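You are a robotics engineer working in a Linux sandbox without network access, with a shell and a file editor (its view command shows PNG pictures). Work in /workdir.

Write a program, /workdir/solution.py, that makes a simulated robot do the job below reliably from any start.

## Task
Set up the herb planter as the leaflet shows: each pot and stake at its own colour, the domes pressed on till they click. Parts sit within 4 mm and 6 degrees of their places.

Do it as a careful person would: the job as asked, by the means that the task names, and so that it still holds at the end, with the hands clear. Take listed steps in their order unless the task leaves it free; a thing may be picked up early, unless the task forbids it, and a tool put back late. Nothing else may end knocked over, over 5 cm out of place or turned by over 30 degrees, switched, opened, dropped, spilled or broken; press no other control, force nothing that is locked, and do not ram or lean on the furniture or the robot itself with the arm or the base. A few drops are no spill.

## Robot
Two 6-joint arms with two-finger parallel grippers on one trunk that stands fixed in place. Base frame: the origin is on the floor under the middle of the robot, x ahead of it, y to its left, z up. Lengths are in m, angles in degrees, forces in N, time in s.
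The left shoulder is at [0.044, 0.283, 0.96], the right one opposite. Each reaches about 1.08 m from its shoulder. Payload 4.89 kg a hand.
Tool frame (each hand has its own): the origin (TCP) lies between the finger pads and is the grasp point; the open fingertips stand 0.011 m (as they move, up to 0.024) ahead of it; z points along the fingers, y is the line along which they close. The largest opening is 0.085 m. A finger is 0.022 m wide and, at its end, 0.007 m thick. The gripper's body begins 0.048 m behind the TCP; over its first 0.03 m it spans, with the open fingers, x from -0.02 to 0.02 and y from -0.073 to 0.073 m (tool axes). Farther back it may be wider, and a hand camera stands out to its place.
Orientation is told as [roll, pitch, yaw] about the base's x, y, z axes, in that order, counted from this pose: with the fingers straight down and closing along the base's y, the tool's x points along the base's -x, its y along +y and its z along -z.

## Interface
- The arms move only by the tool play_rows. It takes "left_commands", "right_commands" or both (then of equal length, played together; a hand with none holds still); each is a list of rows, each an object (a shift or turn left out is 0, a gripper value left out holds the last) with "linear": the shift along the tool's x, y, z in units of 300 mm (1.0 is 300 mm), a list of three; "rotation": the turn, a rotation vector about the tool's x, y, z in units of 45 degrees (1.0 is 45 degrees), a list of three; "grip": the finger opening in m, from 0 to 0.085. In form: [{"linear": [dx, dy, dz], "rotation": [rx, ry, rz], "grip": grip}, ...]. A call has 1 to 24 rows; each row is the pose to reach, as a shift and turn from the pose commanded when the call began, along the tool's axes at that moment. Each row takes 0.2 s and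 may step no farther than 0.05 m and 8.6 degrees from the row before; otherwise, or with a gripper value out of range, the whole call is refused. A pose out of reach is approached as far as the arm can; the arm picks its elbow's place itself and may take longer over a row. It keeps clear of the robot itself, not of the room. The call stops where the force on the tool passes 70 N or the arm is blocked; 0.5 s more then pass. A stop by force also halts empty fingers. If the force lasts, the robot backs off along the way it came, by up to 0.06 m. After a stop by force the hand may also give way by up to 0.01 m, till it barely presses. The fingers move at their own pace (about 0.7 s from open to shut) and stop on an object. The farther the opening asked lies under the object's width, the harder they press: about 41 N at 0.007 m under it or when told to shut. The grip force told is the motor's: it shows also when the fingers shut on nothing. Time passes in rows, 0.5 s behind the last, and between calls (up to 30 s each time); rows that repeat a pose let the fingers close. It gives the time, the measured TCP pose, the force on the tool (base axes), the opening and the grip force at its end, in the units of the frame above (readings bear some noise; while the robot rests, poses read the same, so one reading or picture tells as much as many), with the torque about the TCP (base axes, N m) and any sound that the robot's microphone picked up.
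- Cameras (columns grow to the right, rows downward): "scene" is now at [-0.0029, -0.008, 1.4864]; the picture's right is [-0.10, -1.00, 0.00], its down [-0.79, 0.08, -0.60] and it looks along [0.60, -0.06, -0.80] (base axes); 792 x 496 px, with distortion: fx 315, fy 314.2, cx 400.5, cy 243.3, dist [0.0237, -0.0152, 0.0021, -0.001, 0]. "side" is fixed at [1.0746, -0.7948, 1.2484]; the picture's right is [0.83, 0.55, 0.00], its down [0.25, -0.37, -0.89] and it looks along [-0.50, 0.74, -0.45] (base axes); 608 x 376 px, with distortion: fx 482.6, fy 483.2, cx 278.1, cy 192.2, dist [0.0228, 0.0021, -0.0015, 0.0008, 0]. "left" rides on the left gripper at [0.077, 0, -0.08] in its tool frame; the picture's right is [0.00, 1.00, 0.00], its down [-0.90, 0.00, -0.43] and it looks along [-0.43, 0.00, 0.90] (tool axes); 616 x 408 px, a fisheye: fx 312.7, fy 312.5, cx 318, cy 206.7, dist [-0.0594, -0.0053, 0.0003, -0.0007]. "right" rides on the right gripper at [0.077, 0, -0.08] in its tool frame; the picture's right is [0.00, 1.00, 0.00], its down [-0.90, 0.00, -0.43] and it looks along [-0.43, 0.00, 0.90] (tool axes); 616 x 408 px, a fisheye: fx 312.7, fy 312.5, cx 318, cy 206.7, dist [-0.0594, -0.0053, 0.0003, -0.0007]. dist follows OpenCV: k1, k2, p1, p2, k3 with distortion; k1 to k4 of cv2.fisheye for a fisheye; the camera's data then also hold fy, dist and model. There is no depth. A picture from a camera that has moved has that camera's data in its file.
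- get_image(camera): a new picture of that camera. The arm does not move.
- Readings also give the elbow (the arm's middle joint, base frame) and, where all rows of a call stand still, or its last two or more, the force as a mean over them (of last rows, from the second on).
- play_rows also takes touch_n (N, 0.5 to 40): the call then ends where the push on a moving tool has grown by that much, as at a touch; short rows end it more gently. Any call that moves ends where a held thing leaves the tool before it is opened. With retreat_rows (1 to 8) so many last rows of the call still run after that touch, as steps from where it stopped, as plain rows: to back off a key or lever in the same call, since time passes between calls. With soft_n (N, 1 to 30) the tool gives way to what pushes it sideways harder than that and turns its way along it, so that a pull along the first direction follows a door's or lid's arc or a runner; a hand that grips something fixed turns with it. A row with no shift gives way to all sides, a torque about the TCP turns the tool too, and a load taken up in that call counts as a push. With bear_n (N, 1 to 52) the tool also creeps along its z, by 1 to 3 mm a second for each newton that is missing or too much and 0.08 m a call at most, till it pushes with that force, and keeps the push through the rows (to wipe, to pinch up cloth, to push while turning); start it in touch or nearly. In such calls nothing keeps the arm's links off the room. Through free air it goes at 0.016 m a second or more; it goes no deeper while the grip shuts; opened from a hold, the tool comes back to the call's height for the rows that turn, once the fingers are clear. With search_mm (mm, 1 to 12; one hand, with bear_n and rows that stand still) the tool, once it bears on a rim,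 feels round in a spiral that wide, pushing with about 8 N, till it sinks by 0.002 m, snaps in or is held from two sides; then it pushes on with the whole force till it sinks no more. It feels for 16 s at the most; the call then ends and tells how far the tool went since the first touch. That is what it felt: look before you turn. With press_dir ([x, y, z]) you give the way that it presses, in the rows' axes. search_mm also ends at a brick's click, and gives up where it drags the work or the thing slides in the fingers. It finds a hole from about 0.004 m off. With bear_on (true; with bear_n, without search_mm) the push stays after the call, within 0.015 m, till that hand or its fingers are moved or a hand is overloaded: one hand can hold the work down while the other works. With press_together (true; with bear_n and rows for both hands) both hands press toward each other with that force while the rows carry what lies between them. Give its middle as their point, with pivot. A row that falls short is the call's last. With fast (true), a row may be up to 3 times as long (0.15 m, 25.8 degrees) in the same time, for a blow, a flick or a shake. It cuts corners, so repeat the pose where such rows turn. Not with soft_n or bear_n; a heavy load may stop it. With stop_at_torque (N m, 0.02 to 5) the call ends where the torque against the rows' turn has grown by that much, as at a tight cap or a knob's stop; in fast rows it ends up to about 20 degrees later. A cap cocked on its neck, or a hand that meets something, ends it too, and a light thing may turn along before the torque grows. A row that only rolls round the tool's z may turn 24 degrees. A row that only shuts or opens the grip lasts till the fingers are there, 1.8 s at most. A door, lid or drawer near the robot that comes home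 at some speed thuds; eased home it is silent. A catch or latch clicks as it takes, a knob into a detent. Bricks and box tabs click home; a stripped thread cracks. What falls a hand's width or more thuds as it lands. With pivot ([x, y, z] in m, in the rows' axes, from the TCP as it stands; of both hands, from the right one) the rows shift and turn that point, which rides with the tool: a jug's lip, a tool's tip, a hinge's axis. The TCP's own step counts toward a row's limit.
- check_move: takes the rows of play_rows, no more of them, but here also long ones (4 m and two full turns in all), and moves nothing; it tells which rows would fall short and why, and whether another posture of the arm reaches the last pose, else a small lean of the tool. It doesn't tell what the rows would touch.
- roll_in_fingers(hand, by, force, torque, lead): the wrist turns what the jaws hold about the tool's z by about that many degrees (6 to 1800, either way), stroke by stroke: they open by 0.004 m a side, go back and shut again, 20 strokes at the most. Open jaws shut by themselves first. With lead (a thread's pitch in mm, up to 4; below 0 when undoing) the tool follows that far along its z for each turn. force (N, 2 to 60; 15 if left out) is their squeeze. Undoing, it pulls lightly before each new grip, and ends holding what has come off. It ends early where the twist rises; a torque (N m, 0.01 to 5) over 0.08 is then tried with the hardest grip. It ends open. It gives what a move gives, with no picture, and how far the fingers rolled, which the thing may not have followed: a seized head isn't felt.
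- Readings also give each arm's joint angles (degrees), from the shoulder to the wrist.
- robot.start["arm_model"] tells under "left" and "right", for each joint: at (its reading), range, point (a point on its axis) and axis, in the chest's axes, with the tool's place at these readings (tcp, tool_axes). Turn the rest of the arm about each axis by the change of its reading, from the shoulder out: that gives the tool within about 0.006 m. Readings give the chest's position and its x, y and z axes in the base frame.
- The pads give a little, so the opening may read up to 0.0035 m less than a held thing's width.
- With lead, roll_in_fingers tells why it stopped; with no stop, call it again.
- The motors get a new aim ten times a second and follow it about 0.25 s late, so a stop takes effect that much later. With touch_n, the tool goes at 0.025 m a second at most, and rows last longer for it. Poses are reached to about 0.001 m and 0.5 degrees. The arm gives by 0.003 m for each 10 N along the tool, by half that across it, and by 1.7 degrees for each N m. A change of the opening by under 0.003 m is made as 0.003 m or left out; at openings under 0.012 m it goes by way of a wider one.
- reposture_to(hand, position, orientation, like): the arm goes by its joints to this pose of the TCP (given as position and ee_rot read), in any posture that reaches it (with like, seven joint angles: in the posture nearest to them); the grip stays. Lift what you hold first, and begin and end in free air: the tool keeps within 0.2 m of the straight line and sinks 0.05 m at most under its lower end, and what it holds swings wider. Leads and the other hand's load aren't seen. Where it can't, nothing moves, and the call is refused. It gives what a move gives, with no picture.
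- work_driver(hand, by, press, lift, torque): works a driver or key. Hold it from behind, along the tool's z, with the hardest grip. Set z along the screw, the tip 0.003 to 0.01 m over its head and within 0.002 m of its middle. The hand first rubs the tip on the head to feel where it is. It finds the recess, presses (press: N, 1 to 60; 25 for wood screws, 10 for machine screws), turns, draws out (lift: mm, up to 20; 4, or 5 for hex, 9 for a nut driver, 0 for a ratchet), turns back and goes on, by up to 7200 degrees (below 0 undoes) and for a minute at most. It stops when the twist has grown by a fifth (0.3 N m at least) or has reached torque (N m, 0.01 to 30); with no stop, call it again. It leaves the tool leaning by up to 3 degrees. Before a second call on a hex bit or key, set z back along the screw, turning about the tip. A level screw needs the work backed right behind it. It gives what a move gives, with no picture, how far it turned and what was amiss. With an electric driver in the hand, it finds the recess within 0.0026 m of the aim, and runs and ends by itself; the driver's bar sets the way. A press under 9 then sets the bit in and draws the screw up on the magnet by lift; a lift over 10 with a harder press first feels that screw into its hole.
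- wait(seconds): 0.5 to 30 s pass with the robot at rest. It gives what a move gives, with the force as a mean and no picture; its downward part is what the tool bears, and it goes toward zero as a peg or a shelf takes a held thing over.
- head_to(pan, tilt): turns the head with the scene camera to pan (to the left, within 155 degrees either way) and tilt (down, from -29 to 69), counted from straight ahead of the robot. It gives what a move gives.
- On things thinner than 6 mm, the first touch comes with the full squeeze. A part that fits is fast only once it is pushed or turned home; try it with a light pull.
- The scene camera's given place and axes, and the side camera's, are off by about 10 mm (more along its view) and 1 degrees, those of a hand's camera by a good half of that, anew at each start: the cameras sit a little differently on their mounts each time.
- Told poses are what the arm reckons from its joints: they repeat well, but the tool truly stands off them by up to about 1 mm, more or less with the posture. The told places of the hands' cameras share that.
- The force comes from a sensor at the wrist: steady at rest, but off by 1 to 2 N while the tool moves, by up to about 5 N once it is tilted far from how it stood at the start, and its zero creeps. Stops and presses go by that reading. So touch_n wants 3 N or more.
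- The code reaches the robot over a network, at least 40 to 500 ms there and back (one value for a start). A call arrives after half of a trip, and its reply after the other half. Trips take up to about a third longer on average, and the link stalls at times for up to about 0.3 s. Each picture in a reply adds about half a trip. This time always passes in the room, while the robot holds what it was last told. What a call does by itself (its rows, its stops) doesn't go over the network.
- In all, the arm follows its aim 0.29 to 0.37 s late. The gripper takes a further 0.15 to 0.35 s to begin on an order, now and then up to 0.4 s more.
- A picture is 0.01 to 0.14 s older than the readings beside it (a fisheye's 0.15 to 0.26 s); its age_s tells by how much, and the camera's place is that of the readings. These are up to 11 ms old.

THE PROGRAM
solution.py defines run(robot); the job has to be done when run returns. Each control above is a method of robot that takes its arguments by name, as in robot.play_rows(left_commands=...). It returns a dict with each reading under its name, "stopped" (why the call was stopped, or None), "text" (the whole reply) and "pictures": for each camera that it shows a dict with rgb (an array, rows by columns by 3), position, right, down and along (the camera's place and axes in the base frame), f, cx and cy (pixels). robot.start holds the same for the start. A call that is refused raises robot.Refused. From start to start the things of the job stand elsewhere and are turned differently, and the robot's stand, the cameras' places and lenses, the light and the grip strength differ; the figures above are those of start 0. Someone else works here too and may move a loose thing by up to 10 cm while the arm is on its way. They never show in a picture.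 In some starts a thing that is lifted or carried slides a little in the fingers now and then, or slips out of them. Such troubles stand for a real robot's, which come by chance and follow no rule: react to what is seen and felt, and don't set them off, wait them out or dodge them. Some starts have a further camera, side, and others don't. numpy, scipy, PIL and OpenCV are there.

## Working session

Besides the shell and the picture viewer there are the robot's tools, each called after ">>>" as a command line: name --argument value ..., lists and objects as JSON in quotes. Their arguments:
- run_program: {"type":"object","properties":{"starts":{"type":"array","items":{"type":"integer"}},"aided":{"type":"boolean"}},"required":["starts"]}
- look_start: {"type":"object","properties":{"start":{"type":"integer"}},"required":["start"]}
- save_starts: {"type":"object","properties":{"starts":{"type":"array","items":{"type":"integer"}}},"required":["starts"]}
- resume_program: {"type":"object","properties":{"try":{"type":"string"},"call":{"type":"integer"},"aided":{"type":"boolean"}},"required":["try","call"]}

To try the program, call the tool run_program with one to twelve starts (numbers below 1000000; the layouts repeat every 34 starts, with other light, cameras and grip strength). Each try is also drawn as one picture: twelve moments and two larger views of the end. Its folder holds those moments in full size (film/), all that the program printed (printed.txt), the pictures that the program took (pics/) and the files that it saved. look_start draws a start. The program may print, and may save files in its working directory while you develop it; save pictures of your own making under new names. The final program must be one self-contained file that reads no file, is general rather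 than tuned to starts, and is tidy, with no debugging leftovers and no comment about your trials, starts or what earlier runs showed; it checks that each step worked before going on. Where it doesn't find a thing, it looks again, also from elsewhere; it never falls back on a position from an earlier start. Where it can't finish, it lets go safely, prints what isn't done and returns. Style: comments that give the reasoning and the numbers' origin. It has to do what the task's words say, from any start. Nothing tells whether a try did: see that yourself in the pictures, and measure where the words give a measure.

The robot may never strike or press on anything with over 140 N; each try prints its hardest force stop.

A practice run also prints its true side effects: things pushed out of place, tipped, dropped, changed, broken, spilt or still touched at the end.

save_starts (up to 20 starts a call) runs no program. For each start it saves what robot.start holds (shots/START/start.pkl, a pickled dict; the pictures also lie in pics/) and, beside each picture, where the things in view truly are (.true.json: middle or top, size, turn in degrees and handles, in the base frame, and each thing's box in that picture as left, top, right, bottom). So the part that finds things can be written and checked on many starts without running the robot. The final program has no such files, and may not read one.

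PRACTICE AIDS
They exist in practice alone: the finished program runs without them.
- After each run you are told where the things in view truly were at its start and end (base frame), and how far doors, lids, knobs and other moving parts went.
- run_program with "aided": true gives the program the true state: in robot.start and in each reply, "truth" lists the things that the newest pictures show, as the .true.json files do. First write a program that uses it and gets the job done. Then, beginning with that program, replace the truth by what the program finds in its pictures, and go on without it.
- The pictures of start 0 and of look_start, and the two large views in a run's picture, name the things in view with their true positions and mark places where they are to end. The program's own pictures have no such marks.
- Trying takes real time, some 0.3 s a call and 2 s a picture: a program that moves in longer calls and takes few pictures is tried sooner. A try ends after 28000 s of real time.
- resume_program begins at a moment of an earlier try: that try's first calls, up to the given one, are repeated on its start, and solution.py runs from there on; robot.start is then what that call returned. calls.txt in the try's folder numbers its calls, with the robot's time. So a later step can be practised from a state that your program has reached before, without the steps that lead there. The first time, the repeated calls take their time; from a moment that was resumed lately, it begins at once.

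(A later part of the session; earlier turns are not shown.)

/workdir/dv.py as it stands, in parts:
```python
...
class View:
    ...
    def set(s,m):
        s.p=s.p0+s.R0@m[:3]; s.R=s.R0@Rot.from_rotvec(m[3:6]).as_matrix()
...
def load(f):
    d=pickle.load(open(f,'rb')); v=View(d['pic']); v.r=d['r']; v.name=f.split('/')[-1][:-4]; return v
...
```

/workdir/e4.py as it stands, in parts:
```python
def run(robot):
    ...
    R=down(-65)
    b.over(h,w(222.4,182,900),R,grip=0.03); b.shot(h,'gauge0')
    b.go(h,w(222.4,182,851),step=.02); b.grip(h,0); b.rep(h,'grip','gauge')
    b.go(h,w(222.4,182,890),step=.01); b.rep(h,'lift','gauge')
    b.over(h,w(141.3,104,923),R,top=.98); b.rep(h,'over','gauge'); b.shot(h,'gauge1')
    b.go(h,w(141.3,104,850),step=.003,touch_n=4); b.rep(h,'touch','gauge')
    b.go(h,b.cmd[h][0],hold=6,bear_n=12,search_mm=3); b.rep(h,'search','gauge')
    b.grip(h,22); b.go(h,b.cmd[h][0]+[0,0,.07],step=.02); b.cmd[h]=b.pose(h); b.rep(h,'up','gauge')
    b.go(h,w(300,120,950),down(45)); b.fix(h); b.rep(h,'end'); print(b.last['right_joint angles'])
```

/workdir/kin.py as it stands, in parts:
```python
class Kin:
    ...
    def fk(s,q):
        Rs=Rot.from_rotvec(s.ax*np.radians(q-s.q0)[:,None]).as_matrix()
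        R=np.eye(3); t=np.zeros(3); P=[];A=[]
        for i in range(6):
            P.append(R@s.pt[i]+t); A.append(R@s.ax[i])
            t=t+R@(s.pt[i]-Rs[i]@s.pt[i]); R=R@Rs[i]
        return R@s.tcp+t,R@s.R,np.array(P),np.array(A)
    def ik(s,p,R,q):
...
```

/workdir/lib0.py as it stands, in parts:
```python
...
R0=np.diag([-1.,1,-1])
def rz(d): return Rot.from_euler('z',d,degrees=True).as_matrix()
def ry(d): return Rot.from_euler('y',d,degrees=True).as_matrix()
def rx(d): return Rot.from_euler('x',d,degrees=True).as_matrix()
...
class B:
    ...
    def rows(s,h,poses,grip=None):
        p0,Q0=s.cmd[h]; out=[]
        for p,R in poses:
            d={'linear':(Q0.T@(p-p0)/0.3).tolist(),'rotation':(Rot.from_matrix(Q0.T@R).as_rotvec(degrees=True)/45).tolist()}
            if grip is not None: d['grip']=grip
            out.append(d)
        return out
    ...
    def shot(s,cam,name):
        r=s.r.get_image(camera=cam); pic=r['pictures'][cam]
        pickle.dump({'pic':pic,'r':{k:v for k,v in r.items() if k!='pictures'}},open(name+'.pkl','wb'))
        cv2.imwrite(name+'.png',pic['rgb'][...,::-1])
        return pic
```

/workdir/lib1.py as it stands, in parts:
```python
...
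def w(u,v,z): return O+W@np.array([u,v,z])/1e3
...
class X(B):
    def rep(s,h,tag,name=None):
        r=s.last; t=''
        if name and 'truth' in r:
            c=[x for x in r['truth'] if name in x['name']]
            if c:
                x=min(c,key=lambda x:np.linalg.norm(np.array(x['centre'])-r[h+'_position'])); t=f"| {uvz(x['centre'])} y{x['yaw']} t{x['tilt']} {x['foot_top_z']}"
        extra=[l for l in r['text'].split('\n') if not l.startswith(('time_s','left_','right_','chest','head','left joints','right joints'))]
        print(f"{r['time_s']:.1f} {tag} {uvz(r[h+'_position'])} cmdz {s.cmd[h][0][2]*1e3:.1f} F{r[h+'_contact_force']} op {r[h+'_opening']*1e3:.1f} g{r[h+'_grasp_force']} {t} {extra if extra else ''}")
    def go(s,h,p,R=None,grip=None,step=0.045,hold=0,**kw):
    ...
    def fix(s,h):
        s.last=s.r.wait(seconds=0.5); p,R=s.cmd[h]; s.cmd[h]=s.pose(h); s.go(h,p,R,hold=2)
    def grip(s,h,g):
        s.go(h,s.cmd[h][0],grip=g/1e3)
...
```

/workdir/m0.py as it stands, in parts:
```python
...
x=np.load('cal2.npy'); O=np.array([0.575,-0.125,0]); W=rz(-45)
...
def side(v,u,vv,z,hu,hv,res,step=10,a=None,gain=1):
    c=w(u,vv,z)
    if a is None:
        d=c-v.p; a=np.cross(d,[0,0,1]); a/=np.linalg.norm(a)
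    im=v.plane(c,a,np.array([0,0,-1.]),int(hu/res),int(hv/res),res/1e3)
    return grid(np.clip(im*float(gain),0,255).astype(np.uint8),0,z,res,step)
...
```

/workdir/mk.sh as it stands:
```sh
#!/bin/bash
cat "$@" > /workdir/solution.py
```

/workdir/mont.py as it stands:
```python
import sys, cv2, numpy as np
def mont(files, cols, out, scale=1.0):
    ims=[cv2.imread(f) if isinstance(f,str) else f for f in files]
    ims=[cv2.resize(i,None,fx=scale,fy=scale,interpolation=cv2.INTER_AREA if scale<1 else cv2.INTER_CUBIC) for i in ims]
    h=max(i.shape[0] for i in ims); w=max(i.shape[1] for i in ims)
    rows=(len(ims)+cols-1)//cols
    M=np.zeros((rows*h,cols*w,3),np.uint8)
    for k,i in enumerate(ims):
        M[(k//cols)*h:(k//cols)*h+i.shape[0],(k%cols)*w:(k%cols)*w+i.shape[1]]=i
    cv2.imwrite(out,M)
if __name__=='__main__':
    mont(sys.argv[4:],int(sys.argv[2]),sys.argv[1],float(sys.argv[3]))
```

>>> resume_program --try "006_start2" --call 196 --aided true

```text
start 2: the program ran to its end; ended at 497 s after 92 calls; force stops 0; side effects: none; picture: runs/007_start2/film.png
truly, at the start (base frame, m): pot deck middle [0.575, -0.125, 0.773], turned -45.0 degrees; basil seedling pot middle [0.476, 0.09, 0.786], turned -45.0 degrees; basil stake middle [0.577, 0.245, 0.779], turned -45.0 degrees; dill seedling pot middle [0.354, 0.085, 0.786], turned -45.0 degrees; dill stake middle [0.509, 0.177, 0.779], turned -45.0 degrees; thyme seedling pot middle [0.412, 0.141, 0.786], turned -45.0 degrees; thyme stake middle [0.611, 0.278, 0.779], turned -45.0 degrees; cress seedling pot middle [0.401, 0.001, 0.786], turned 76.0 degrees; cress stake middle [0.543, 0.211, 0.779], turned -45.0 degrees; water gauge middle [0.861, -0.154, 0.795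], turned -45.0 degrees; lamp mast middle [0.947, -0.17, 0.766], turned -45.0 degrees; grow lamp middle [0.779, 0.079, 0.768], turned -45.0 degrees; clear dome middle [0.819, -0.214, 0.774], turned 53.0 degrees; clear dome middle [0.774, -0.373, 0.774], turned 120.0 degrees; clear dome middle [0.848, -0.283, 0.774], turned -45.0 degrees; clear dome middle [0.75, -0.26, 0.774], turned 32.0 degrees
truly, at the end (base frame, m): pot deck middle [0.667, -0.034, 0.821], turned -45.0 degrees; basil seedling pot middle [0.597, 0.049, 0.816], turned -45.0 degrees; basil stake middle [0.568, 0.02, 0.815], turned -45.0 degrees; dill seedling pot middle [0.432, 0.03, 0.786], turned -17.0 degrees; dill stake middle [0.509, 0.177, 0.779], turned -45.0 degrees; thyme seedling pot middle [0.705, -0.06, 0.816], turned -46.0 degrees; thyme stake middle [0.611, 0.279, 0.779], turned -45.0 degrees; cress seedling pot middle [0.75, -0.104, 0.816], turned 76.0 degrees; cress stake middle [0.72, -0.133, 0.815], turned -45.0 degrees; water gauge middle [0.746, -0.154, 0.806], turned -45.0 degrees; lamp mast middle [0.948, -0.17, 0.766], turned -45.0 degrees; grow lamp middle [0.779, 0.079, 0.768], turned -45.0 degrees; clear dome middle [0.598, 0.049, 0.846], turned 38.0 degrees; clear dome middle [0.641, 0.003, 0.84], turned 119.0 degrees; clear dome middle [0.705, -0.06, 0.846], turned -45.0 degrees; clear dome middle [0.75, -0.104, 0.845], turned 32.0 degrees
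.8  216.1  864.5] cmdz 865.0 F[0.5, 0.2, -1.0] op 2.8 g37.7 | [-259.5  215.7  826. ] y-45.0 t0 [0.798, 0.854] 
389.7 over [108.3  98.6 891.7] cmdz 892.0 F[0.1, -0.2, 0.1] op 2.8 g38.0 | [108.9  99.  853. ] y-45.0 t0 [0.825, 0.881] 
398.3 touch [108.4  98.9 883.8] cmdz 883.8 F[-0.2, 0.4, 1.0] op 2.8 g38.0 | [108.9  99.  845. ] y-45.0 t0 [0.817, 0.873] ["stopped in row 8 (left hand): the force on the tool changed by as much as was asked; the commanded pose now lies on the row's line, as far along as the tool got"]
404.5 search [107.4  97.9 853.7] cmdz 853.7 F[-0.4, 0.5, 1.5] op 2.8 g37.5 | [107.5  97.6 815. ] y-45.0 t0 [0.787, 0.843] ['the left tool went since the first touch: [-0.0015, -0.0001, -0.03]', 'stopped in row 7 (left hand): it sank and bears again, or is held from two sides; the commanded pose is now the measured one']
406.8 open [107.5  97.7 853.8] cmdz 853.7 F[-0.4, -0.5, 0.4] op 9.9 g0.1 | [107.5  99.  815. ] y-45.0 t1 [0.787, 0.843] 
408.6 up [107.5  97.6 923. ] cmdz 923.0 F[0.3, 0.4, -0.3] op 9.9 g0.0 | [108.2  99.7 815. ] y-45.0 t0 [0.787, 0.843] 
[0.6174, -0.0824, 1.0005] [-0.1, 0.2, -45.4] 0.0639
[0.6172, -0.0824, 1.0003] [0.2, -0.1, 44.9] 0.0639
[0.6179, -0.0834, 0.9997] [0.2, -0.1, 44.9] 0.0032
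[0.617, -0.082, 1.0] [-0.5, 0.0, 44.9] 0.0851
461.7 grip [222.3 182.  851.4] cmdz 851.0 F[-0.2, -0.1, -0.1] op 14.0 g42.6 | [222.  182.4 796. ] y-45.0 t0 [0.751, 0.84] 
463.5 lift [222.4 182.2 890.5] cmdz 890.0 F[-0.5, -0.4, -0.9] op 14.0 g42.6 | [222.  182.4 835. ] y-45.0 t0 [0.79, 0.879] 
470.7 over [141.4 103.6 922.7] cmdz 923.0 F[-0.3, -0.1, -0.4] op 14.0 g43.1 | [141.4 103.2 867. ] y-45.0 t0 [0.822, 0.911] 
476.6 touch [141.1 104.6 862.2] cmdz 862.2 F[0.2, -0.1, 0.7] op 14.0 g43.1 | [141.4 104.7 806. ] y-45.0 t0 [0.762, 0.851] ["stopped in row 24 (right hand): the force on the tool changed by as much as was asked; the commanded pose now lies on the row's line, as far along as the tool got"]
486.6 search [141.4  99.6 862.4] cmdz 862.4 F[0.3, 0.1, 1.1] op 14.0 g43.2 | [142.1 101.1 807. ] y-45.0 t2 [0.762, 0.852] ['the right tool went since the first touch: [-0.0033, -0.0039, 0.0001]', 'stopped in row 7 (right hand): it sank and bears again, or is held from two sides; the commanded pose is now the measured one']
490.0 up [141.4  99.6 932.6] cmdz 932.6 F[0.0, -0.5, -0.6] op 22.3 g0.0 | [141.4 100.4 806. ] y-45.0 t0 [0.762, 0.851] 
496.6 end [299.8 120.3 949.8] cmdz 950.0 F[-0.9, 0.1, -0.8] op 22.3 g0.1  
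[2.4, 50.4, 0.0, 45.4, 96.0, 90.0, -42.7]
```

```bash
cd /workdir; sed 's/the force on the tool changed by.*got/TOUCH/' runs/007_start2/printed.txt | cut -c1-260 | head -10; tail -2 runs/007_start2/calls.txt; cd runs/007_start2; python3 ../../mont.py ../../v/a.png 3 0.85 basil0.png basil1.png cress1.png watch0.png watch1.png watch2.png gauge0.png gauge1.png; cd ../..; cat > t3.py <<'EOF'
from m0 import *
ims=[]
for k in range(4):
    v=load(f'runs/007_start2/hand{k}.pkl'); v.set(x[:6])
    ims.append(side(v,0,60,1060,100,100,.3,10,a=W[:,0],gain=1.6))
mont(ims,2,'v/b.png')
EOF
python3 t3.py
```

```text
337.9 at [-259.5  263.6  818.5] cmdz 819.0 F[-0.1, 0.2, -0.2] op 20.5 g0.0 | [-260.2  263.   779. ] y-45.0 t0 [0.751, 0.807] 
339.7 grip [-259.6  263.5  818.4] cmdz 819.0 F[0.1, 0.2, -0.3] op 2.8 g37.4 | [-260.2  263.   780. ] y-45.0 t0 [0.751, 0.808] 
341.7 lift [-259.9  263.4  864.4] cmdz 865.0 F[0.6, 0.2, -1.0] op 2.8 g37.8 | [-260.2  263.   825. ] y-45.0 t0 [0.797, 0.853] 
349.2 over [-108.    99.1  892.3] cmdz 892.0 F[0.2, 0.2, -0.6] op 2.8 g37.8 | [-108.9   99.   853. ] y-45.0 t0 [0.825, 0.881] 
355.0 touch [-107.7   98.9  853.9] cmdz 853.9 F[-0.1, 0.3, 0.2] op 2.8 g37.4 | [-107.5   99.   815. ] y-45.0 t0 [0.787, 0.843] ["stopped in row 22 (left hand): TOUCH"]
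364.6 search [-108.8   96.   854.1] cmdz 854.1 F[0.8, 0.0, -0.7] op 2.8 g37.7 | [-108.2   96.9  815. ] y-45.0 t2 [0.787, 0.843] ['the left tool went since the first touch: [-0.0029, -0.0013, 0.0001]', 'stopped in row 7 (left hand): it sank and bears again, or 
366.4 open [-108.5   96.2  854.1] cmdz 854.1 F[0.9, 0.1, -1.2] op 9.9 g0.1 | [-108.2   98.3  815. ] y-45.0 t0 [0.787, 0.843] 
368.2 up [-108.5   96.5  924.4] cmdz 924.4 F[0.2, 0.2, -1.6] op 9.9 g0.0 | [-108.2   98.3  815. ] y-45.0 t0 [0.787, 0.843] 
377.6 at [-259.7  216.   819. ] cmdz 819.0 F[0.5, 0.8, -0.4] op 20.0 g0.1 | [-260.2  215.   779. ] y-45.0 t0 [0.751, 0.807] 
379.4 grip [-259.7  215.9  819. ] cmdz 819.0 F[0.1, 0.3, -0.1] op 2.8 g38.1 | [-259.5  215.7  780. ] y-45.0 t0 [0.752, 0.808] 
287 495.0 s wait
288 496.6 s play_rows
```

View /workdir/v/a.png

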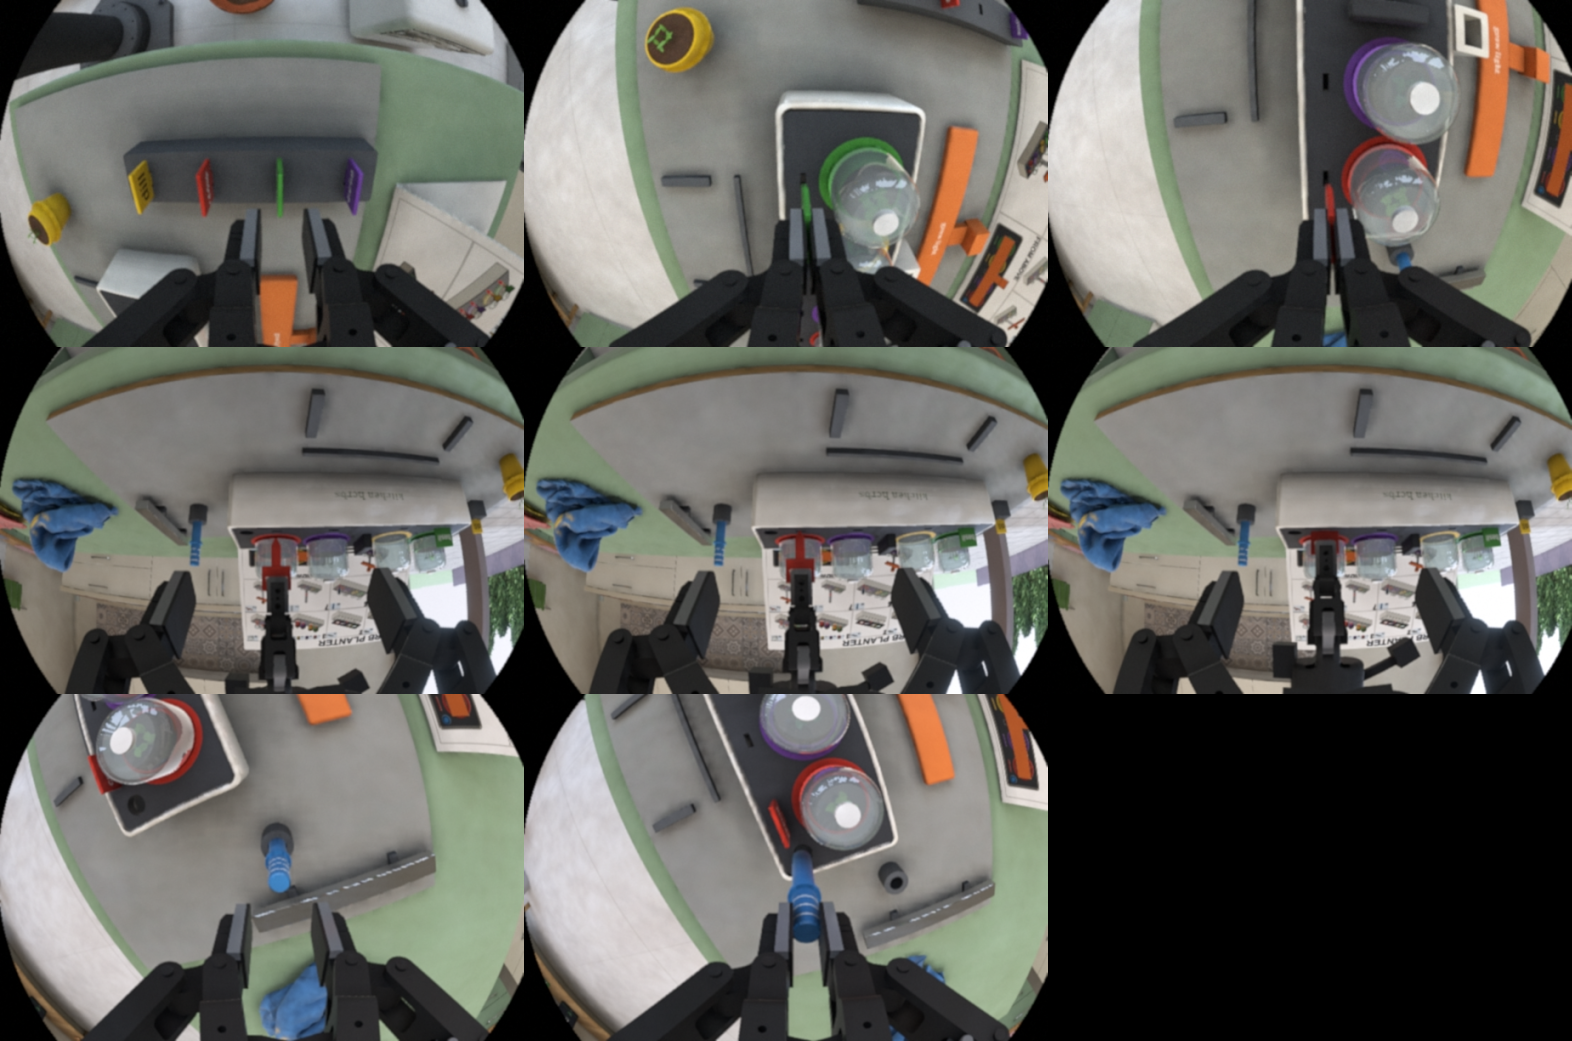

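View /workdir/v/b.png

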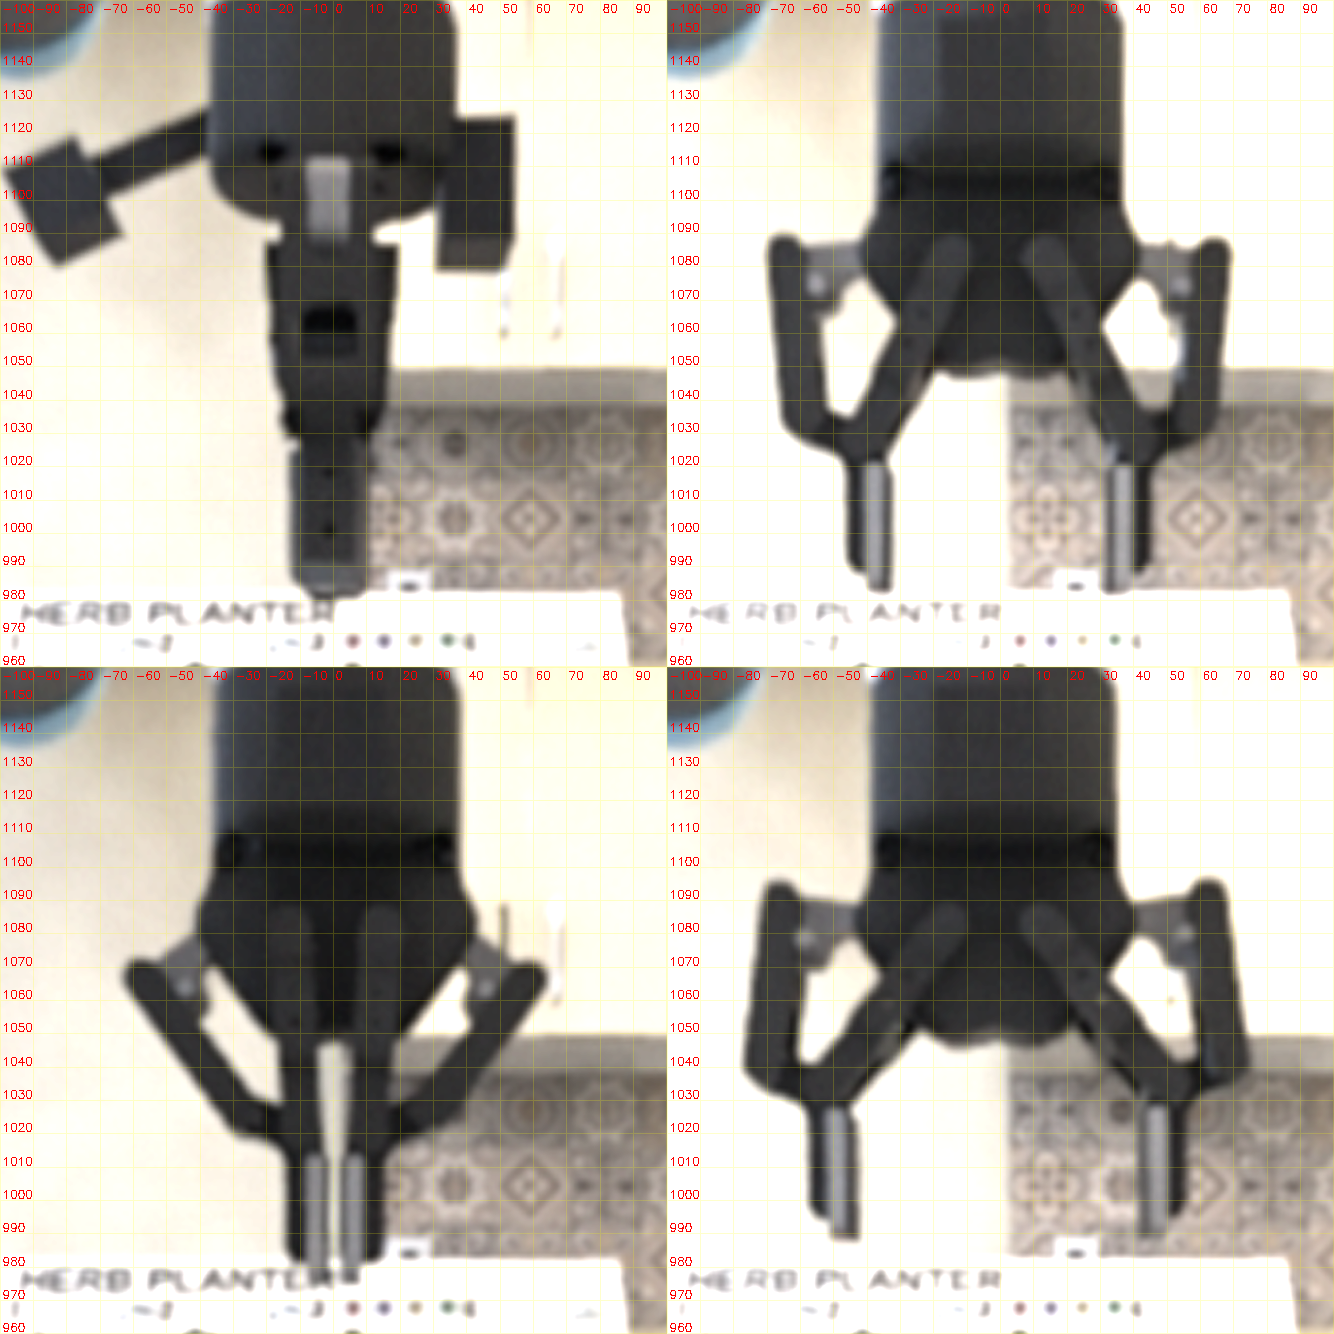

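```bash
cd /workdir; cat lib0.py kin.py > kinlib.py; cat > t4.py <<'EOF'
from kinlib import *
np.set_printoptions(suppress=True,linewidth=200)
st=pickle.load(open('shots/2/start.pkl','rb'))
K={h:Kin(st,h) for h in('left','right')}
def path(k,q,ways):
    m=99;e=999
    a=k.fk(q)[:2]
    for i,x in enumerate(ways):
        for y in B.path(None,a,x,0.06,12):
            q=k.ik(*y,q)
            if q is None: return f'x{i}'
        a=x
        if i>0: e=min(e,q[2])
    return f'ok{e:.0f}'
for O,Y in(((0.539,-0.161),-45),((0.646,-0.055),-45),((0.595,0.218),0),((0.595,0.268),0)):
    W=rz(Y); w=lambda u,v,z:np.r_[O,0]+W@np.array([u,v,z])/1e3
    print(O)
    for h in K:
        k=K[h]
        for cam in(90,-90):
          for a in(0,20,30,45,60):
            out=[]
            for s in(-75,-30):
              for flip in(0,180):
                Rg=W@rx(a)@rz(cam)@R0; pg=w(295,231+s,778)
                Ri=W@rz(flip)@rx(-90)@rx(a)@rz(cam)@R0; pi=w(0,196,820+100-s)
                mid=w(150,100,1000)
                out.append(path(k,k.q0,[(w(150,50,1000),W@rz(cam)@R0),(pg+[0,0,.06],Rg),(pg,Rg),(pg+[0,0,.06],Rg),(mid,W@rz(flip/2*(1 if cam<0 else -1))@rx(-45)@rx(a)@rz(cam)@R0),(pi+[0,0,.02],Ri),(pi-[0,0,.06],Ri)]))
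            if any(o[0]=='o' for o in out): print('  ',h,cam,a,out)
EOF
time python3 t4.py
```

```text
(0.539, -0.161)
   right 90 20 ['x5', 'ok62', 'x5', 'ok62']
   right 90 30 ['x5', 'ok68', 'x5', 'ok68']
   right 90 45 ['x5', 'ok76', 'x5', 'ok76']
   right 90 60 ['ok3', 'ok83', 'ok23', 'ok82']
   right -90 0 ['x5', 'ok58', 'x5', 'ok46']
   right -90 20 ['x5', 'ok76', 'x5', 'ok68']
   right -90 30 ['x5', 'ok83', 'x5', 'ok75']
   right -90 45 ['x5', 'ok76', 'x5', 'ok76']
   right -90 60 ['ok3', 'ok68', 'ok23', 'ok68']
(0.646, -0.055)
   right 90 30 ['x4', 'ok23', 'x4', 'ok23']
   right 90 45 ['x5', 'ok38', 'x5', 'ok38']
   right 90 60 ['x5', 'ok48', 'x5', 'ok48']
   right -90 20 ['x4', 'ok39', 'x4', 'ok17']
   right -90 30 ['x4', 'ok48', 'x4', 'ok36']
   right -90 45 ['x5', 'ok38', 'x5', 'ok38']
   right -90 60 ['x5', 'ok23', 'x5', 'ok23']
(0.595, 0.218)
   left 90 0 ['ok53', 'x4', 'ok54', 'x4']
   left 90 20 ['ok51', 'ok45', 'ok53', 'ok45']
   left 90 30 ['ok50', 'ok50', 'ok52', 'ok52']
   left 90 45 ['ok47', 'ok47', 'ok50', 'ok50']
   left 90 60 ['ok42', 'ok42', 'ok47', 'ok47']
   left -90 20 ['ok51', 'ok51', 'ok53', 'ok53']
   left -90 30 ['ok50', 'ok50', 'ok52', 'ok52']
   left -90 45 ['ok47', 'ok47', 'ok51', 'ok51']
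   left -90 60 ['ok42', 'ok42', 'ok47', 'ok47']
(0.595, 0.268)
   left 90 0 ['ok54', 'x4', 'ok53', 'x4']
   left 90 20 ['ok53', 'ok47', 'ok54', 'ok47']
   left 90 30 ['ok53', 'ok53', 'ok54', 'ok54']
   left 90 45 ['ok51', 'ok51', 'ok53', 'ok53']
   left 90 60 ['ok48', 'ok48', 'ok51', 'ok51']
   left -90 20 ['ok53', 'ok53', 'ok54', 'ok54']
   left -90 30 ['ok53', 'ok53', 'ok54', 'ok54']
   left -90 45 ['ok51', 'ok51', 'ok54', 'ok54']
   left -90 60 ['ok48', 'ok48', 'ok51', 'ok51']
real	0m6.124s
user	0m6.074s
sys	0m0.097s
```

```bash
cd /workdir; cat > e5.py <<'EOF'
def run(robot):
    b=X(robot); h='right'
    Rg=W@rx(45)@rz(-90)@R0
    b.go(h,w(295.3,150,900),W@rz(-90)@R0); b.go(h,w(295.3,191,850),Rg,grip=.045); b.fix(h); b.shot(h,'m0')
    b.go(h,w(295.3,191-12,779),step=.02); b.fix(h); b.rep(h,'at','mast'); b.shot(h,'m1')
    b.grip(h,0); b.rep(h,'grip','mast'); b.shot(h,'m2')
    b.go(h,w(295.3,179,800),step=.01); b.rep(h,'lift','mast')
    b.go(h,w(200,120,1020),step=.03); b.rep(h,'high','mast'); print(b.last['right_wrist_torque'])
    j=b.last['right_joint angles'][6]; print(j, b.last['text'])
    for s in(1,-1):
        print(robot.check_move(right_commands=b.rows(h,[(b.cmd[h][0],Rg@rz(s*a)) for a in (60,120,179)]))['text'])
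    s=-1 if j<0 else 1
    b.go(h,b.cmd[h][0],Rg@rz(s*90)); b.go(h,b.cmd[h][0],Rg@rz(s*180)); b.rep(h,'rolled','mast'); print(b.last['right_joint angles'])
    # mast frame: TCP sits 13 mm off the axis, 152 mm from the lower end
    b.go(h,w(.3,196.3-13,1000),step=.03); b.go(h,w(.3,196.3-13,820+152+8),step=.02); b.fix(h); b.rep(h,'over','mast'); b.shot(h,'m3')
    b.go('left',w(-170,196,930),W@ry(-35)@R0,grip=.085); b.fix('left'); b.shot('left','w0')
    b.go(h,w(.3,196.3-13,900),step=.003,touch_n=4); b.rep(h,'touch','mast'); b.shot('left','w1')
    if b.cmd[h][0][2]>.96:
        b.go(h,b.cmd[h][0],hold=6,bear_n=12,search_mm=4); b.rep(h,'search','mast'); b.shot('left','w2')
    b.go(h,b.cmd[h][0]-[0,0,.04],step=.003,touch_n=15); b.rep(h,'touch','mast'); b.shot('left','w3')
EOF
./mk.sh lib0.py kin.py lib1.py e5.py
```

```text
(no output)
```

>>> resume_program --try "007_start2" --call 288 --aided true

```text
start 2: the program ran to its end; ended at 547 s after 31 calls; force stops 0; side effects: garden mast is still touched; picture: runs/008_start2/film.png
truly, at the start (base frame, m): pot deck middle [0.575, -0.125, 0.773], turned -45.0 degrees; basil seedling pot middle [0.476, 0.09, 0.786], turned -45.0 degrees; basil stake middle [0.577, 0.245, 0.779], turned -45.0 degrees; dill seedling pot middle [0.354, 0.085, 0.786], turned -45.0 degrees; dill stake middle [0.509, 0.177, 0.779], turned -45.0 degrees; thyme seedling pot middle [0.412, 0.141, 0.786], turned -45.0 degrees; thyme stake middle [0.611, 0.278, 0.779], turned -45.0 degrees; cress seedling pot middle [0.401, 0.001, 0.786], turned 76.0 degrees; cress stake middle [0.543, 0.211, 0.779], turned -45.0 degrees; water gauge middle [0.861, -0.154, 0.795], turned -45.0 degrees; lamp mast middle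 [0.947, -0.17, 0.766], turned -45.0 degrees; grow lamp middle [0.779, 0.079, 0.768], turned -45.0 degrees; clear dome middle [0.819, -0.214, 0.774], turned 53.0 degrees; clear dome middle [0.774, -0.373, 0.774], turned 120.0 degrees; clear dome middle [0.848, -0.283, 0.774], turned -45.0 degrees; clear dome middle [0.75, -0.26, 0.774], turned 32.0 degrees
truly, at the end (base frame, m): pot deck middle [0.667, -0.033, 0.821], turned -45.0 degrees; basil seedling pot middle [0.597, 0.049, 0.816], turned -45.0 degrees; basil stake middle [0.567, 0.02, 0.815], turned -45.0 degrees; dill seedling pot middle [0.432, 0.03, 0.786], turned -17.0 degrees; dill stake middle [0.509, 0.177, 0.779], turned -45.0 degrees; thyme seedling pot middle [0.704, -0.06, 0.816], turned -45.0 degrees; thyme stake middle [0.611, 0.279, 0.779], turned -45.0 degrees; cress seedling pot middle [0.749, -0.103, 0.816], turned 77.0 degrees; cress stake middle [0.72, -0.133, 0.815], turned -45.0 degrees; water gauge middle [0.746, -0.153, 0.806], turned -45.0 degrees; lamp mast middle [1.011, -0.253, 0.852], turned -76.0 degrees; grow lamp middle [0.779, 0.079, 0.768], turned -45.0 degrees; clear dome middle [0.597, 0.05, 0.846], turned 38.0 degrees; clear dome middle [0.64, 0.003, 0.84], turned 119.0 degrees; clear dome middle [0.704, -0.06, 0.846], turned -45.0 degrees; clear dome middle [0.749, -0.103, 0.845], turned 32.0 degrees
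511.6 at [295.3 179.2 779.2] cmdz 779.0 F[1.2, -0.7, -1.0] op 45.5 g0.0 | [295.6 231.9 766. ] y-45.0 t90 [0.759, 0.773] 
514.3 grip [295.4 179.3 779.2] cmdz 779.0 F[1.3, -0.8, -0.9] op 22.1 g42.9 | [295.6 231.9 766. ] y-45.0 t90 [0.759, 0.773] 
516.3 lift [295.3 179.5 799.8] cmdz 800.0 F[1.0, -0.1, -1.8] op 22.1 g42.7 | [295.6 231.9 787. ] y-45.0 t90 [0.78, 0.794] 
519.1 high [ 199.6  120.6 1019.9] cmdz 1020.0 F[0.9, -0.1, -1.7] op 22.1 g42.8 | [ 199.4  173.9 1007. ] y-45.0 t90 [1.0, 1.014] 
[-0.02, 0.03, 0.05]
143.1 time_s: 519.1
left_position: [0.5376, 0.1915, 1.0495]
left_ee_rot: [0.0, -0.3, 0.1]
left_contact_force: [-0.4, -0.2, -0.8]
left_wrist_torque: [0.04, -0.05, -0.03]
left_opening: 0.0851
left_grasp_force: 0.1
left_joint angles: [10.9, 4.1, 0.0, 99.7, 104.0, 90.1, 11.0]
left_elbow: [0.0881, 0.4069, 1.3838]
right_position: [0.8014, -0.1809, 1.0199]
right_ee_rot: [0.0, 45.0, -134.8]
right_contact_force: [0.9, -0.1, -1.7]
right_wrist_torque: [-0.02, 0.03, 0.05]
right_opening: 0.0221
right_grasp_force: 42.8
right_joint angles: [-1.5, 27.9, 0.0, 93.0, 155.3, 59.0, 143.1]
right_elbow: [0.259, -0.4179, 1.3361]
right joints allow a turn about the tool's z of: [30.0, -310.0]
chest position: [-0.0001, 0.0002, 0.96]
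chest axes: [[1.0, 0.0, 0.0], [0.0, 1.0, 0.0], [0.0, 0.0, 1.0]]
head pan, tilt: [-7.9, 52.9]
right hand would fall short: row 1, 2, 3 (row 1: joint 6 at its end (1 is at the shoulder); short by 0.002 m and 27.0 degrees; another posture of the arm reaches the last pose)
every row is in reach
522.8 rolled [ 203.2  117.7 1020.5] cmdz 1020.0 F[0.9, -0.5, -1.9] op 22.1 g43.0 | [ 217.8  166.9 1003. ] y-70.0 t84 [0.982, 1.024] ['right hand out of reach, approached as far as the arm can: row 1 (row 1: joint 6 at its end (1 is at the shoulder); short by 0.001 m and 7.0 degrees)']
[-2.1, 27.8, 0.0, 92.4, 153.0, 58.3, 175.4]
529.4 over [335.5  89.3 886.8] cmdz 980.0 F[0.9, -0.2, -1.6] op 22.1 g42.9 | [353.6 137.2 868. ] y-78.0 t81 [0.841, 0.894] ['right hand out of reach, approached as far as the arm can: row 2 (row 2: joint 6 at its end (1 is at the shoulder); short by 0.015 m and 6.0 degrees)']
541.6 touch [362.8 136.1 878.5] cmdz 900.0 F[0.7, -0.6, -1.4] op 22.1 g42.7 | [379.  183.8 859. ] y-77.0 t81 [0.832, 0.886] 
546.0 touch [382.4 169.8 872.1] cmdz 860.0 F[0.5, -0.4, -1.4] op 22.1 g42.5 | [398.8 217.8 852. ] y-76.0 t81 [0.825, 0.88]
```

```bash
cd /workdir; sed -i 's/s=-1 if j<0 else 1/s=1 if j<0 else -1/; s/print(j, b.last\[.text.\])/print(j)/' e5.py; ./mk.sh lib0.py kin.py lib1.py e5.py
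```

```text
(no output)
```

>>> resume_program --try "007_start2" --call 288 --aided true

```text
start 2: the program ran to its end; ended at 551 s after 31 calls; force stops 0; side effects: none; picture: runs/009_start2/film.png
truly, at the start (base frame, m): pot deck middle [0.575, -0.125, 0.773], turned -45.0 degrees; basil seedling pot middle [0.476, 0.09, 0.786], turned -45.0 degrees; basil stake middle [0.577, 0.245, 0.779], turned -45.0 degrees; dill seedling pot middle [0.354, 0.085, 0.786], turned -45.0 degrees; dill stake middle [0.509, 0.177, 0.779], turned -45.0 degrees; thyme seedling pot middle [0.412, 0.141, 0.786], turned -45.0 degrees; thyme stake middle [0.611, 0.278, 0.779], turned -45.0 degrees; cress seedling pot middle [0.401, 0.001, 0.786], turned 76.0 degrees; cress stake middle [0.543, 0.211, 0.779], turned -45.0 degrees; water gauge middle [0.861, -0.154, 0.795], turned -45.0 degrees; lamp mast middle [0.947, -0.17, 0.766], turned -45.0 degrees; grow lamp middle [0.779, 0.079, 0.768], turned -45.0 degrees; clear dome middle [0.819, -0.214, 0.774], turned 53.0 degrees; clear dome middle [0.774, -0.373, 0.774], turned 120.0 degrees; clear dome middle [0.848, -0.283, 0.774], turned -45.0 degrees; clear dome middle [0.75, -0.26, 0.774], turned 32.0 degrees
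truly, at the end (base frame, m): pot deck middle [0.667, -0.033, 0.821], turned -45.0 degrees; basil seedling pot middle [0.597, 0.049, 0.816], turned -45.0 degrees; basil stake middle [0.567, 0.02, 0.815], turned -45.0 degrees; dill seedling pot middle [0.432, 0.03, 0.786], turned -17.0 degrees; dill stake middle [0.509, 0.177, 0.779], turned -45.0 degrees; thyme seedling pot middle [0.704, -0.06, 0.816], turned -45.0 degrees; thyme stake middle [0.611, 0.279, 0.779], turned -45.0 degrees; cress seedling pot middle [0.749, -0.103, 0.816], turned 77.0 degrees; cress stake middle [0.72, -0.133, 0.815], turned -45.0 degrees; water gauge middle [0.746, -0.153, 0.806], turned -45.0 degrees; lamp mast middle [0.946, -0.17, 0.766], turned -45.0 degrees; grow lamp middle [0.779, 0.079, 0.768], turned -45.0 degrees; clear dome middle [0.597, 0.05, 0.846], turned 38.0 degrees; clear dome middle [0.64, 0.003, 0.84], turned 119.0 degrees; clear dome middle [0.704, -0.06, 0.846], turned -45.0 degrees; clear dome middle [0.749, -0.103, 0.845], turned 32.0 degrees
511.6 at [295.4 178.6 779.2] cmdz 779.0 F[0.5, -0.3, -0.8] op 45.5 g0.0 | [295.6 231.9 766. ] y-45.0 t90 [0.759, 0.773] 
513.8 grip [295.4 178.6 779.1] cmdz 779.0 F[0.8, -0.2, -0.7] op 22.1 g42.6 | [295.6 231.9 766. ] y-45.0 t90 [0.759, 0.773] 
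515.9 lift [295.3 178.3 799.9] cmdz 799.9 F[0.7, -0.9, -1.2] op 0.0 g31.9 | [294.2 230.5 766. ] y-45.0 t90 [0.759, 0.773] ['stopped in row 3 (right hand): the held thing left the tool; the commanded pose is now the measured one']
518.7 high [ 199.6  120.  1020.2] cmdz 1020.0 F[0.9, -0.9, -1.1] op 0.0 g32.0 | [294.2 230.5 766. ] y-45.0 t90 [0.759, 0.773] 
[0.11, -0.03, 0.1]
143.0
right hand would fall short: row 1, 2, 3 (row 1: joint 6 at its end (1 is at the shoulder); short by 0.002 m and 28.0 degrees; another posture of the arm reaches the last pose)
every row is in reach
526.0 rolled [ 200.   120.6 1020.2] cmdz 1020.0 F[0.8, -0.5, -1.3] op 0.0 g31.6 | [294.2 230.5 766. ] y-45.0 t90 [0.759, 0.773] 
[-1.4, 27.8, 0.0, 92.9, 155.2, 59.4, -36.6]
532.8 over [  0.4 183.6 979.7] cmdz 980.0 F[0.9, -0.6, -0.6] op 0.0 g32.1 | [294.2 230.5 766. ] y-45.0 t90 [0.759, 0.773] 
546.5 touch [  0.5 183.4 900.5] cmdz 900.0 F[0.7, -0.8, -0.5] op 0.0 g31.6 | [294.2 230.5 766. ] y-45.0 t90 [0.759, 0.773] 
550.7 touch [  0.7 183.8 859.9] cmdz 860.0 F[0.6, -0.4, -0.5] op 0.0 g31.6 | [294.2 230.5 766. ] y-45.0 t90 [0.759, 0.773]
```

```bash
cd /workdir; cat > e5.py <<'EOF'
def run(robot):
    b=X(robot); h='right'
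    Rg=W@rx(45)@rz(-90)@R0
    b.go(h,w(295.3,150,900),W@rz(-90)@R0); b.go(h,w(295.3,191,850),Rg,grip=.045); b.fix(h); b.shot(h,'m0')
    for k in range(3):
        b.go(h,w(295.3,191-12,779),step=.02); b.fix(h); b.rep(h,'at','mast'); b.shot(h,'m1')
        b.grip(h,0); b.rep(h,'grip','mast'); b.shot(h,'m2')
        b.go(h,w(295.3,179,830),step=.01); b.rep(h,'lift','mast')
        if b.last['right_opening']>.01: break
        b.grip(h,45)
    b.go(h,w(200,120,1020),step=.03); b.rep(h,'high','mast'); print(b.last['right_wrist_torque'])
    s=-1
    b.go(h,b.cmd[h][0],Rg@rz(s*90)); b.go(h,b.cmd[h][0],Rg@rz(s*180)); b.rep(h,'rolled','mast'); print(b.last['right_joint angles'])
    b.go(h,w(.3,196.3-13,1000),step=.03); b.go(h,w(.3,196.3-13,820+152+8),step=.02); b.fix(h); b.rep(h,'over','mast'); b.shot(h,'m3')
    b.go('left',w(-170,196,930),W@ry(-35)@R0,grip=.085); b.fix('left'); b.shot('left','w0')
    b.go(h,w(.3,196.3-13,900),step=.003,touch_n=4); b.rep(h,'touch','mast'); b.shot('left','w1')
    if b.cmd[h][0][2]>.96:
        b.go(h,b.cmd[h][0],hold=6,bear_n=12,search_mm=4); b.rep(h,'search','mast'); b.shot('left','w2')
    b.go(h,b.cmd[h][0]-[0,0,.04],step=.003,touch_n=15); b.rep(h,'touch','mast'); b.shot('left','w3')
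EOF
./mk.sh lib0.py kin.py lib1.py e5.py
```

```text
(no output)
```

>>> resume_program --try "007_start2" --call 288 --aided true

```text
start 2: the program ran to its end; ended at 550 s after 30 calls; force stops 0; side effects: garden mast is still touched; picture: runs/010_start2/film.png
truly, at the start (base frame, m): pot deck middle [0.575, -0.125, 0.773], turned -45.0 degrees; basil seedling pot middle [0.476, 0.09, 0.786], turned -45.0 degrees; basil stake middle [0.577, 0.245, 0.779], turned -45.0 degrees; dill seedling pot middle [0.354, 0.085, 0.786], turned -45.0 degrees; dill stake middle [0.509, 0.177, 0.779], turned -45.0 degrees; thyme seedling pot middle [0.412, 0.141, 0.786], turned -45.0 degrees; thyme stake middle [0.611, 0.278, 0.779], turned -45.0 degrees; cress seedling pot middle [0.401, 0.001, 0.786], turned 76.0 degrees; cress stake middle [0.543, 0.211, 0.779], turned -45.0 degrees; water gauge middle [0.861, -0.154, 0.795], turned -45.0 degrees; lamp mast middle [0.947, -0.17, 0.766], turned -45.0 degrees; grow lamp middle [0.779, 0.079, 0.768], turned -45.0 degrees; clear dome middle [0.819, -0.214, 0.774], turned 53.0 degrees; clear dome middle [0.774, -0.373, 0.774], turned 120.0 degrees; clear dome middle [0.848, -0.283, 0.774], turned -45.0 degrees; clear dome middle [0.75, -0.26, 0.774], turned 32.0 degrees
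truly, at the end (base frame, m): pot deck middle [0.666, -0.033, 0.821], turned -45.0 degrees; basil seedling pot middle [0.596, 0.05, 0.816], turned -45.0 degrees; basil stake middle [0.566, 0.02, 0.815], turned -45.0 degrees; dill seedling pot middle [0.432, 0.03, 0.786], turned -17.0 degrees; dill stake middle [0.509, 0.177, 0.779], turned -45.0 degrees; thyme seedling pot middle [0.703, -0.059, 0.816], turned -46.0 degrees; thyme stake middle [0.611, 0.279, 0.779], turned -45.0 degrees; cress seedling pot middle [0.748, -0.104, 0.816], turned 80.0 degrees; cress stake middle [0.719, -0.132, 0.815], turned -45.0 degrees; water gauge middle [0.746, -0.152, 0.806], turned -45.0 degrees; lamp mast middle [0.721, 0.02, 0.921], turned 135.0 degrees; grow lamp middle [0.779, 0.079, 0.768], turned -45.0 degrees; clear dome middle [0.596, 0.05, 0.846], turned 38.0 degrees; clear dome middle [0.64, 0.004, 0.84], turned 119.0 degrees; clear dome middle [0.703, -0.059, 0.846], turned -46.0 degrees; clear dome middle [0.748, -0.104, 0.845], turned 35.0 degrees
511.6 at [295.3 179.2 779.2] cmdz 779.0 F[1.3, -0.7, -0.9] op 45.5 g0.0 | [295.6 231.9 766. ] y-45.0 t90 [0.759, 0.773] 
514.3 grip [295.4 179.3 779.2] cmdz 779.0 F[1.2, -1.0, -1.0] op 22.1 g42.9 | [295.6 231.9 766. ] y-45.0 t90 [0.759, 0.773] 
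516.9 lift [295.1 179.4 829.9] cmdz 830.0 F[0.7, -0.2, -1.8] op 22.1 g42.7 | [294.9 231.2 817. ] y-45.0 t90 [0.81, 0.824] 
519.5 high [ 200.2  120.6 1020. ] cmdz 1020.0 F[0.9, -0.3, -1.5] op 22.1 g42.8 | [ 200.1  173.2 1007. ] y-45.0 t90 [1.0, 1.014] 
[0.01, 0.04, 0.08]
526.2 rolled [ 200.6  121.  1020.8] cmdz 1020.0 F[0.6, -0.5, -1.4] op 22.1 g42.4 | [200.1 133.6 968. ] y135.0 t0 [0.868, 1.068] 
[-1.5, 27.9, 0.0, 92.8, 155.0, 59.0, -36.7]
533.0 over [  0.1 183.1 980.1] cmdz 980.0 F[1.1, -0.4, -1.1] op 22.1 g42.9 | [ -0.  196.6 927. ] y135.0 t0 [0.827, 1.027] 
541.2 touch [  0.1 183.4 974.1] cmdz 974.1 F[1.1, -0.3, 0.3] op 22.1 g42.9 | [ -0.  196.6 921. ] y135.0 t0 [0.821, 1.021] ["stopped in row 5 (right hand): the force on the tool changed by as much as was asked; the commanded pose now lies on the row's line, as far along as the tool got"]
547.0 search [  0.7 196.3 974.5] cmdz 974.5 F[0.2, 0.5, 11.5] op 22.1 g42.7 | [  0.7 205.8 921. ] y135.0 t4 [0.821, 1.021] ['the right tool went since the first touch: [0.008, 0.0073, 0.0007]']
549.2 touch [  0.8 197.1 974.4] cmdz 974.4 F[1.0, 0.1, 0.4] op 22.1 g42.5 | [  0.7 205.8 921. ] y135.0 t4 [0.821, 1.021] ["stopped in row 5 (right hand): the force on the tool changed by as much as was asked; the commanded pose now lies on the row's line, as far along as the tool got"]
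```

```bash
cd /workdir; tail -14 runs/010_start2/calls.txt | tr '\n' ';'; cd runs/010_start2; python3 ../../mont.py ../../v/a.png 2 1.2 m0.png m2.png m3.png w0.png w1.png w2.png
```

```text
305 530.2 s play_rows;306 531.4 s wait;307 533.0 s play_rows;308 533.3 s get_image;309 536.0 s play_rows;310 537.3 s wait;311 538.9 s play_rows;312 539.2 s get_image;313 541.2 s play_rows;314 541.4 s get_image;315 547.0 s play_rows;316 547.3 s get_image;317 549.2 s play_rows;318 549.5 s get_image;
```

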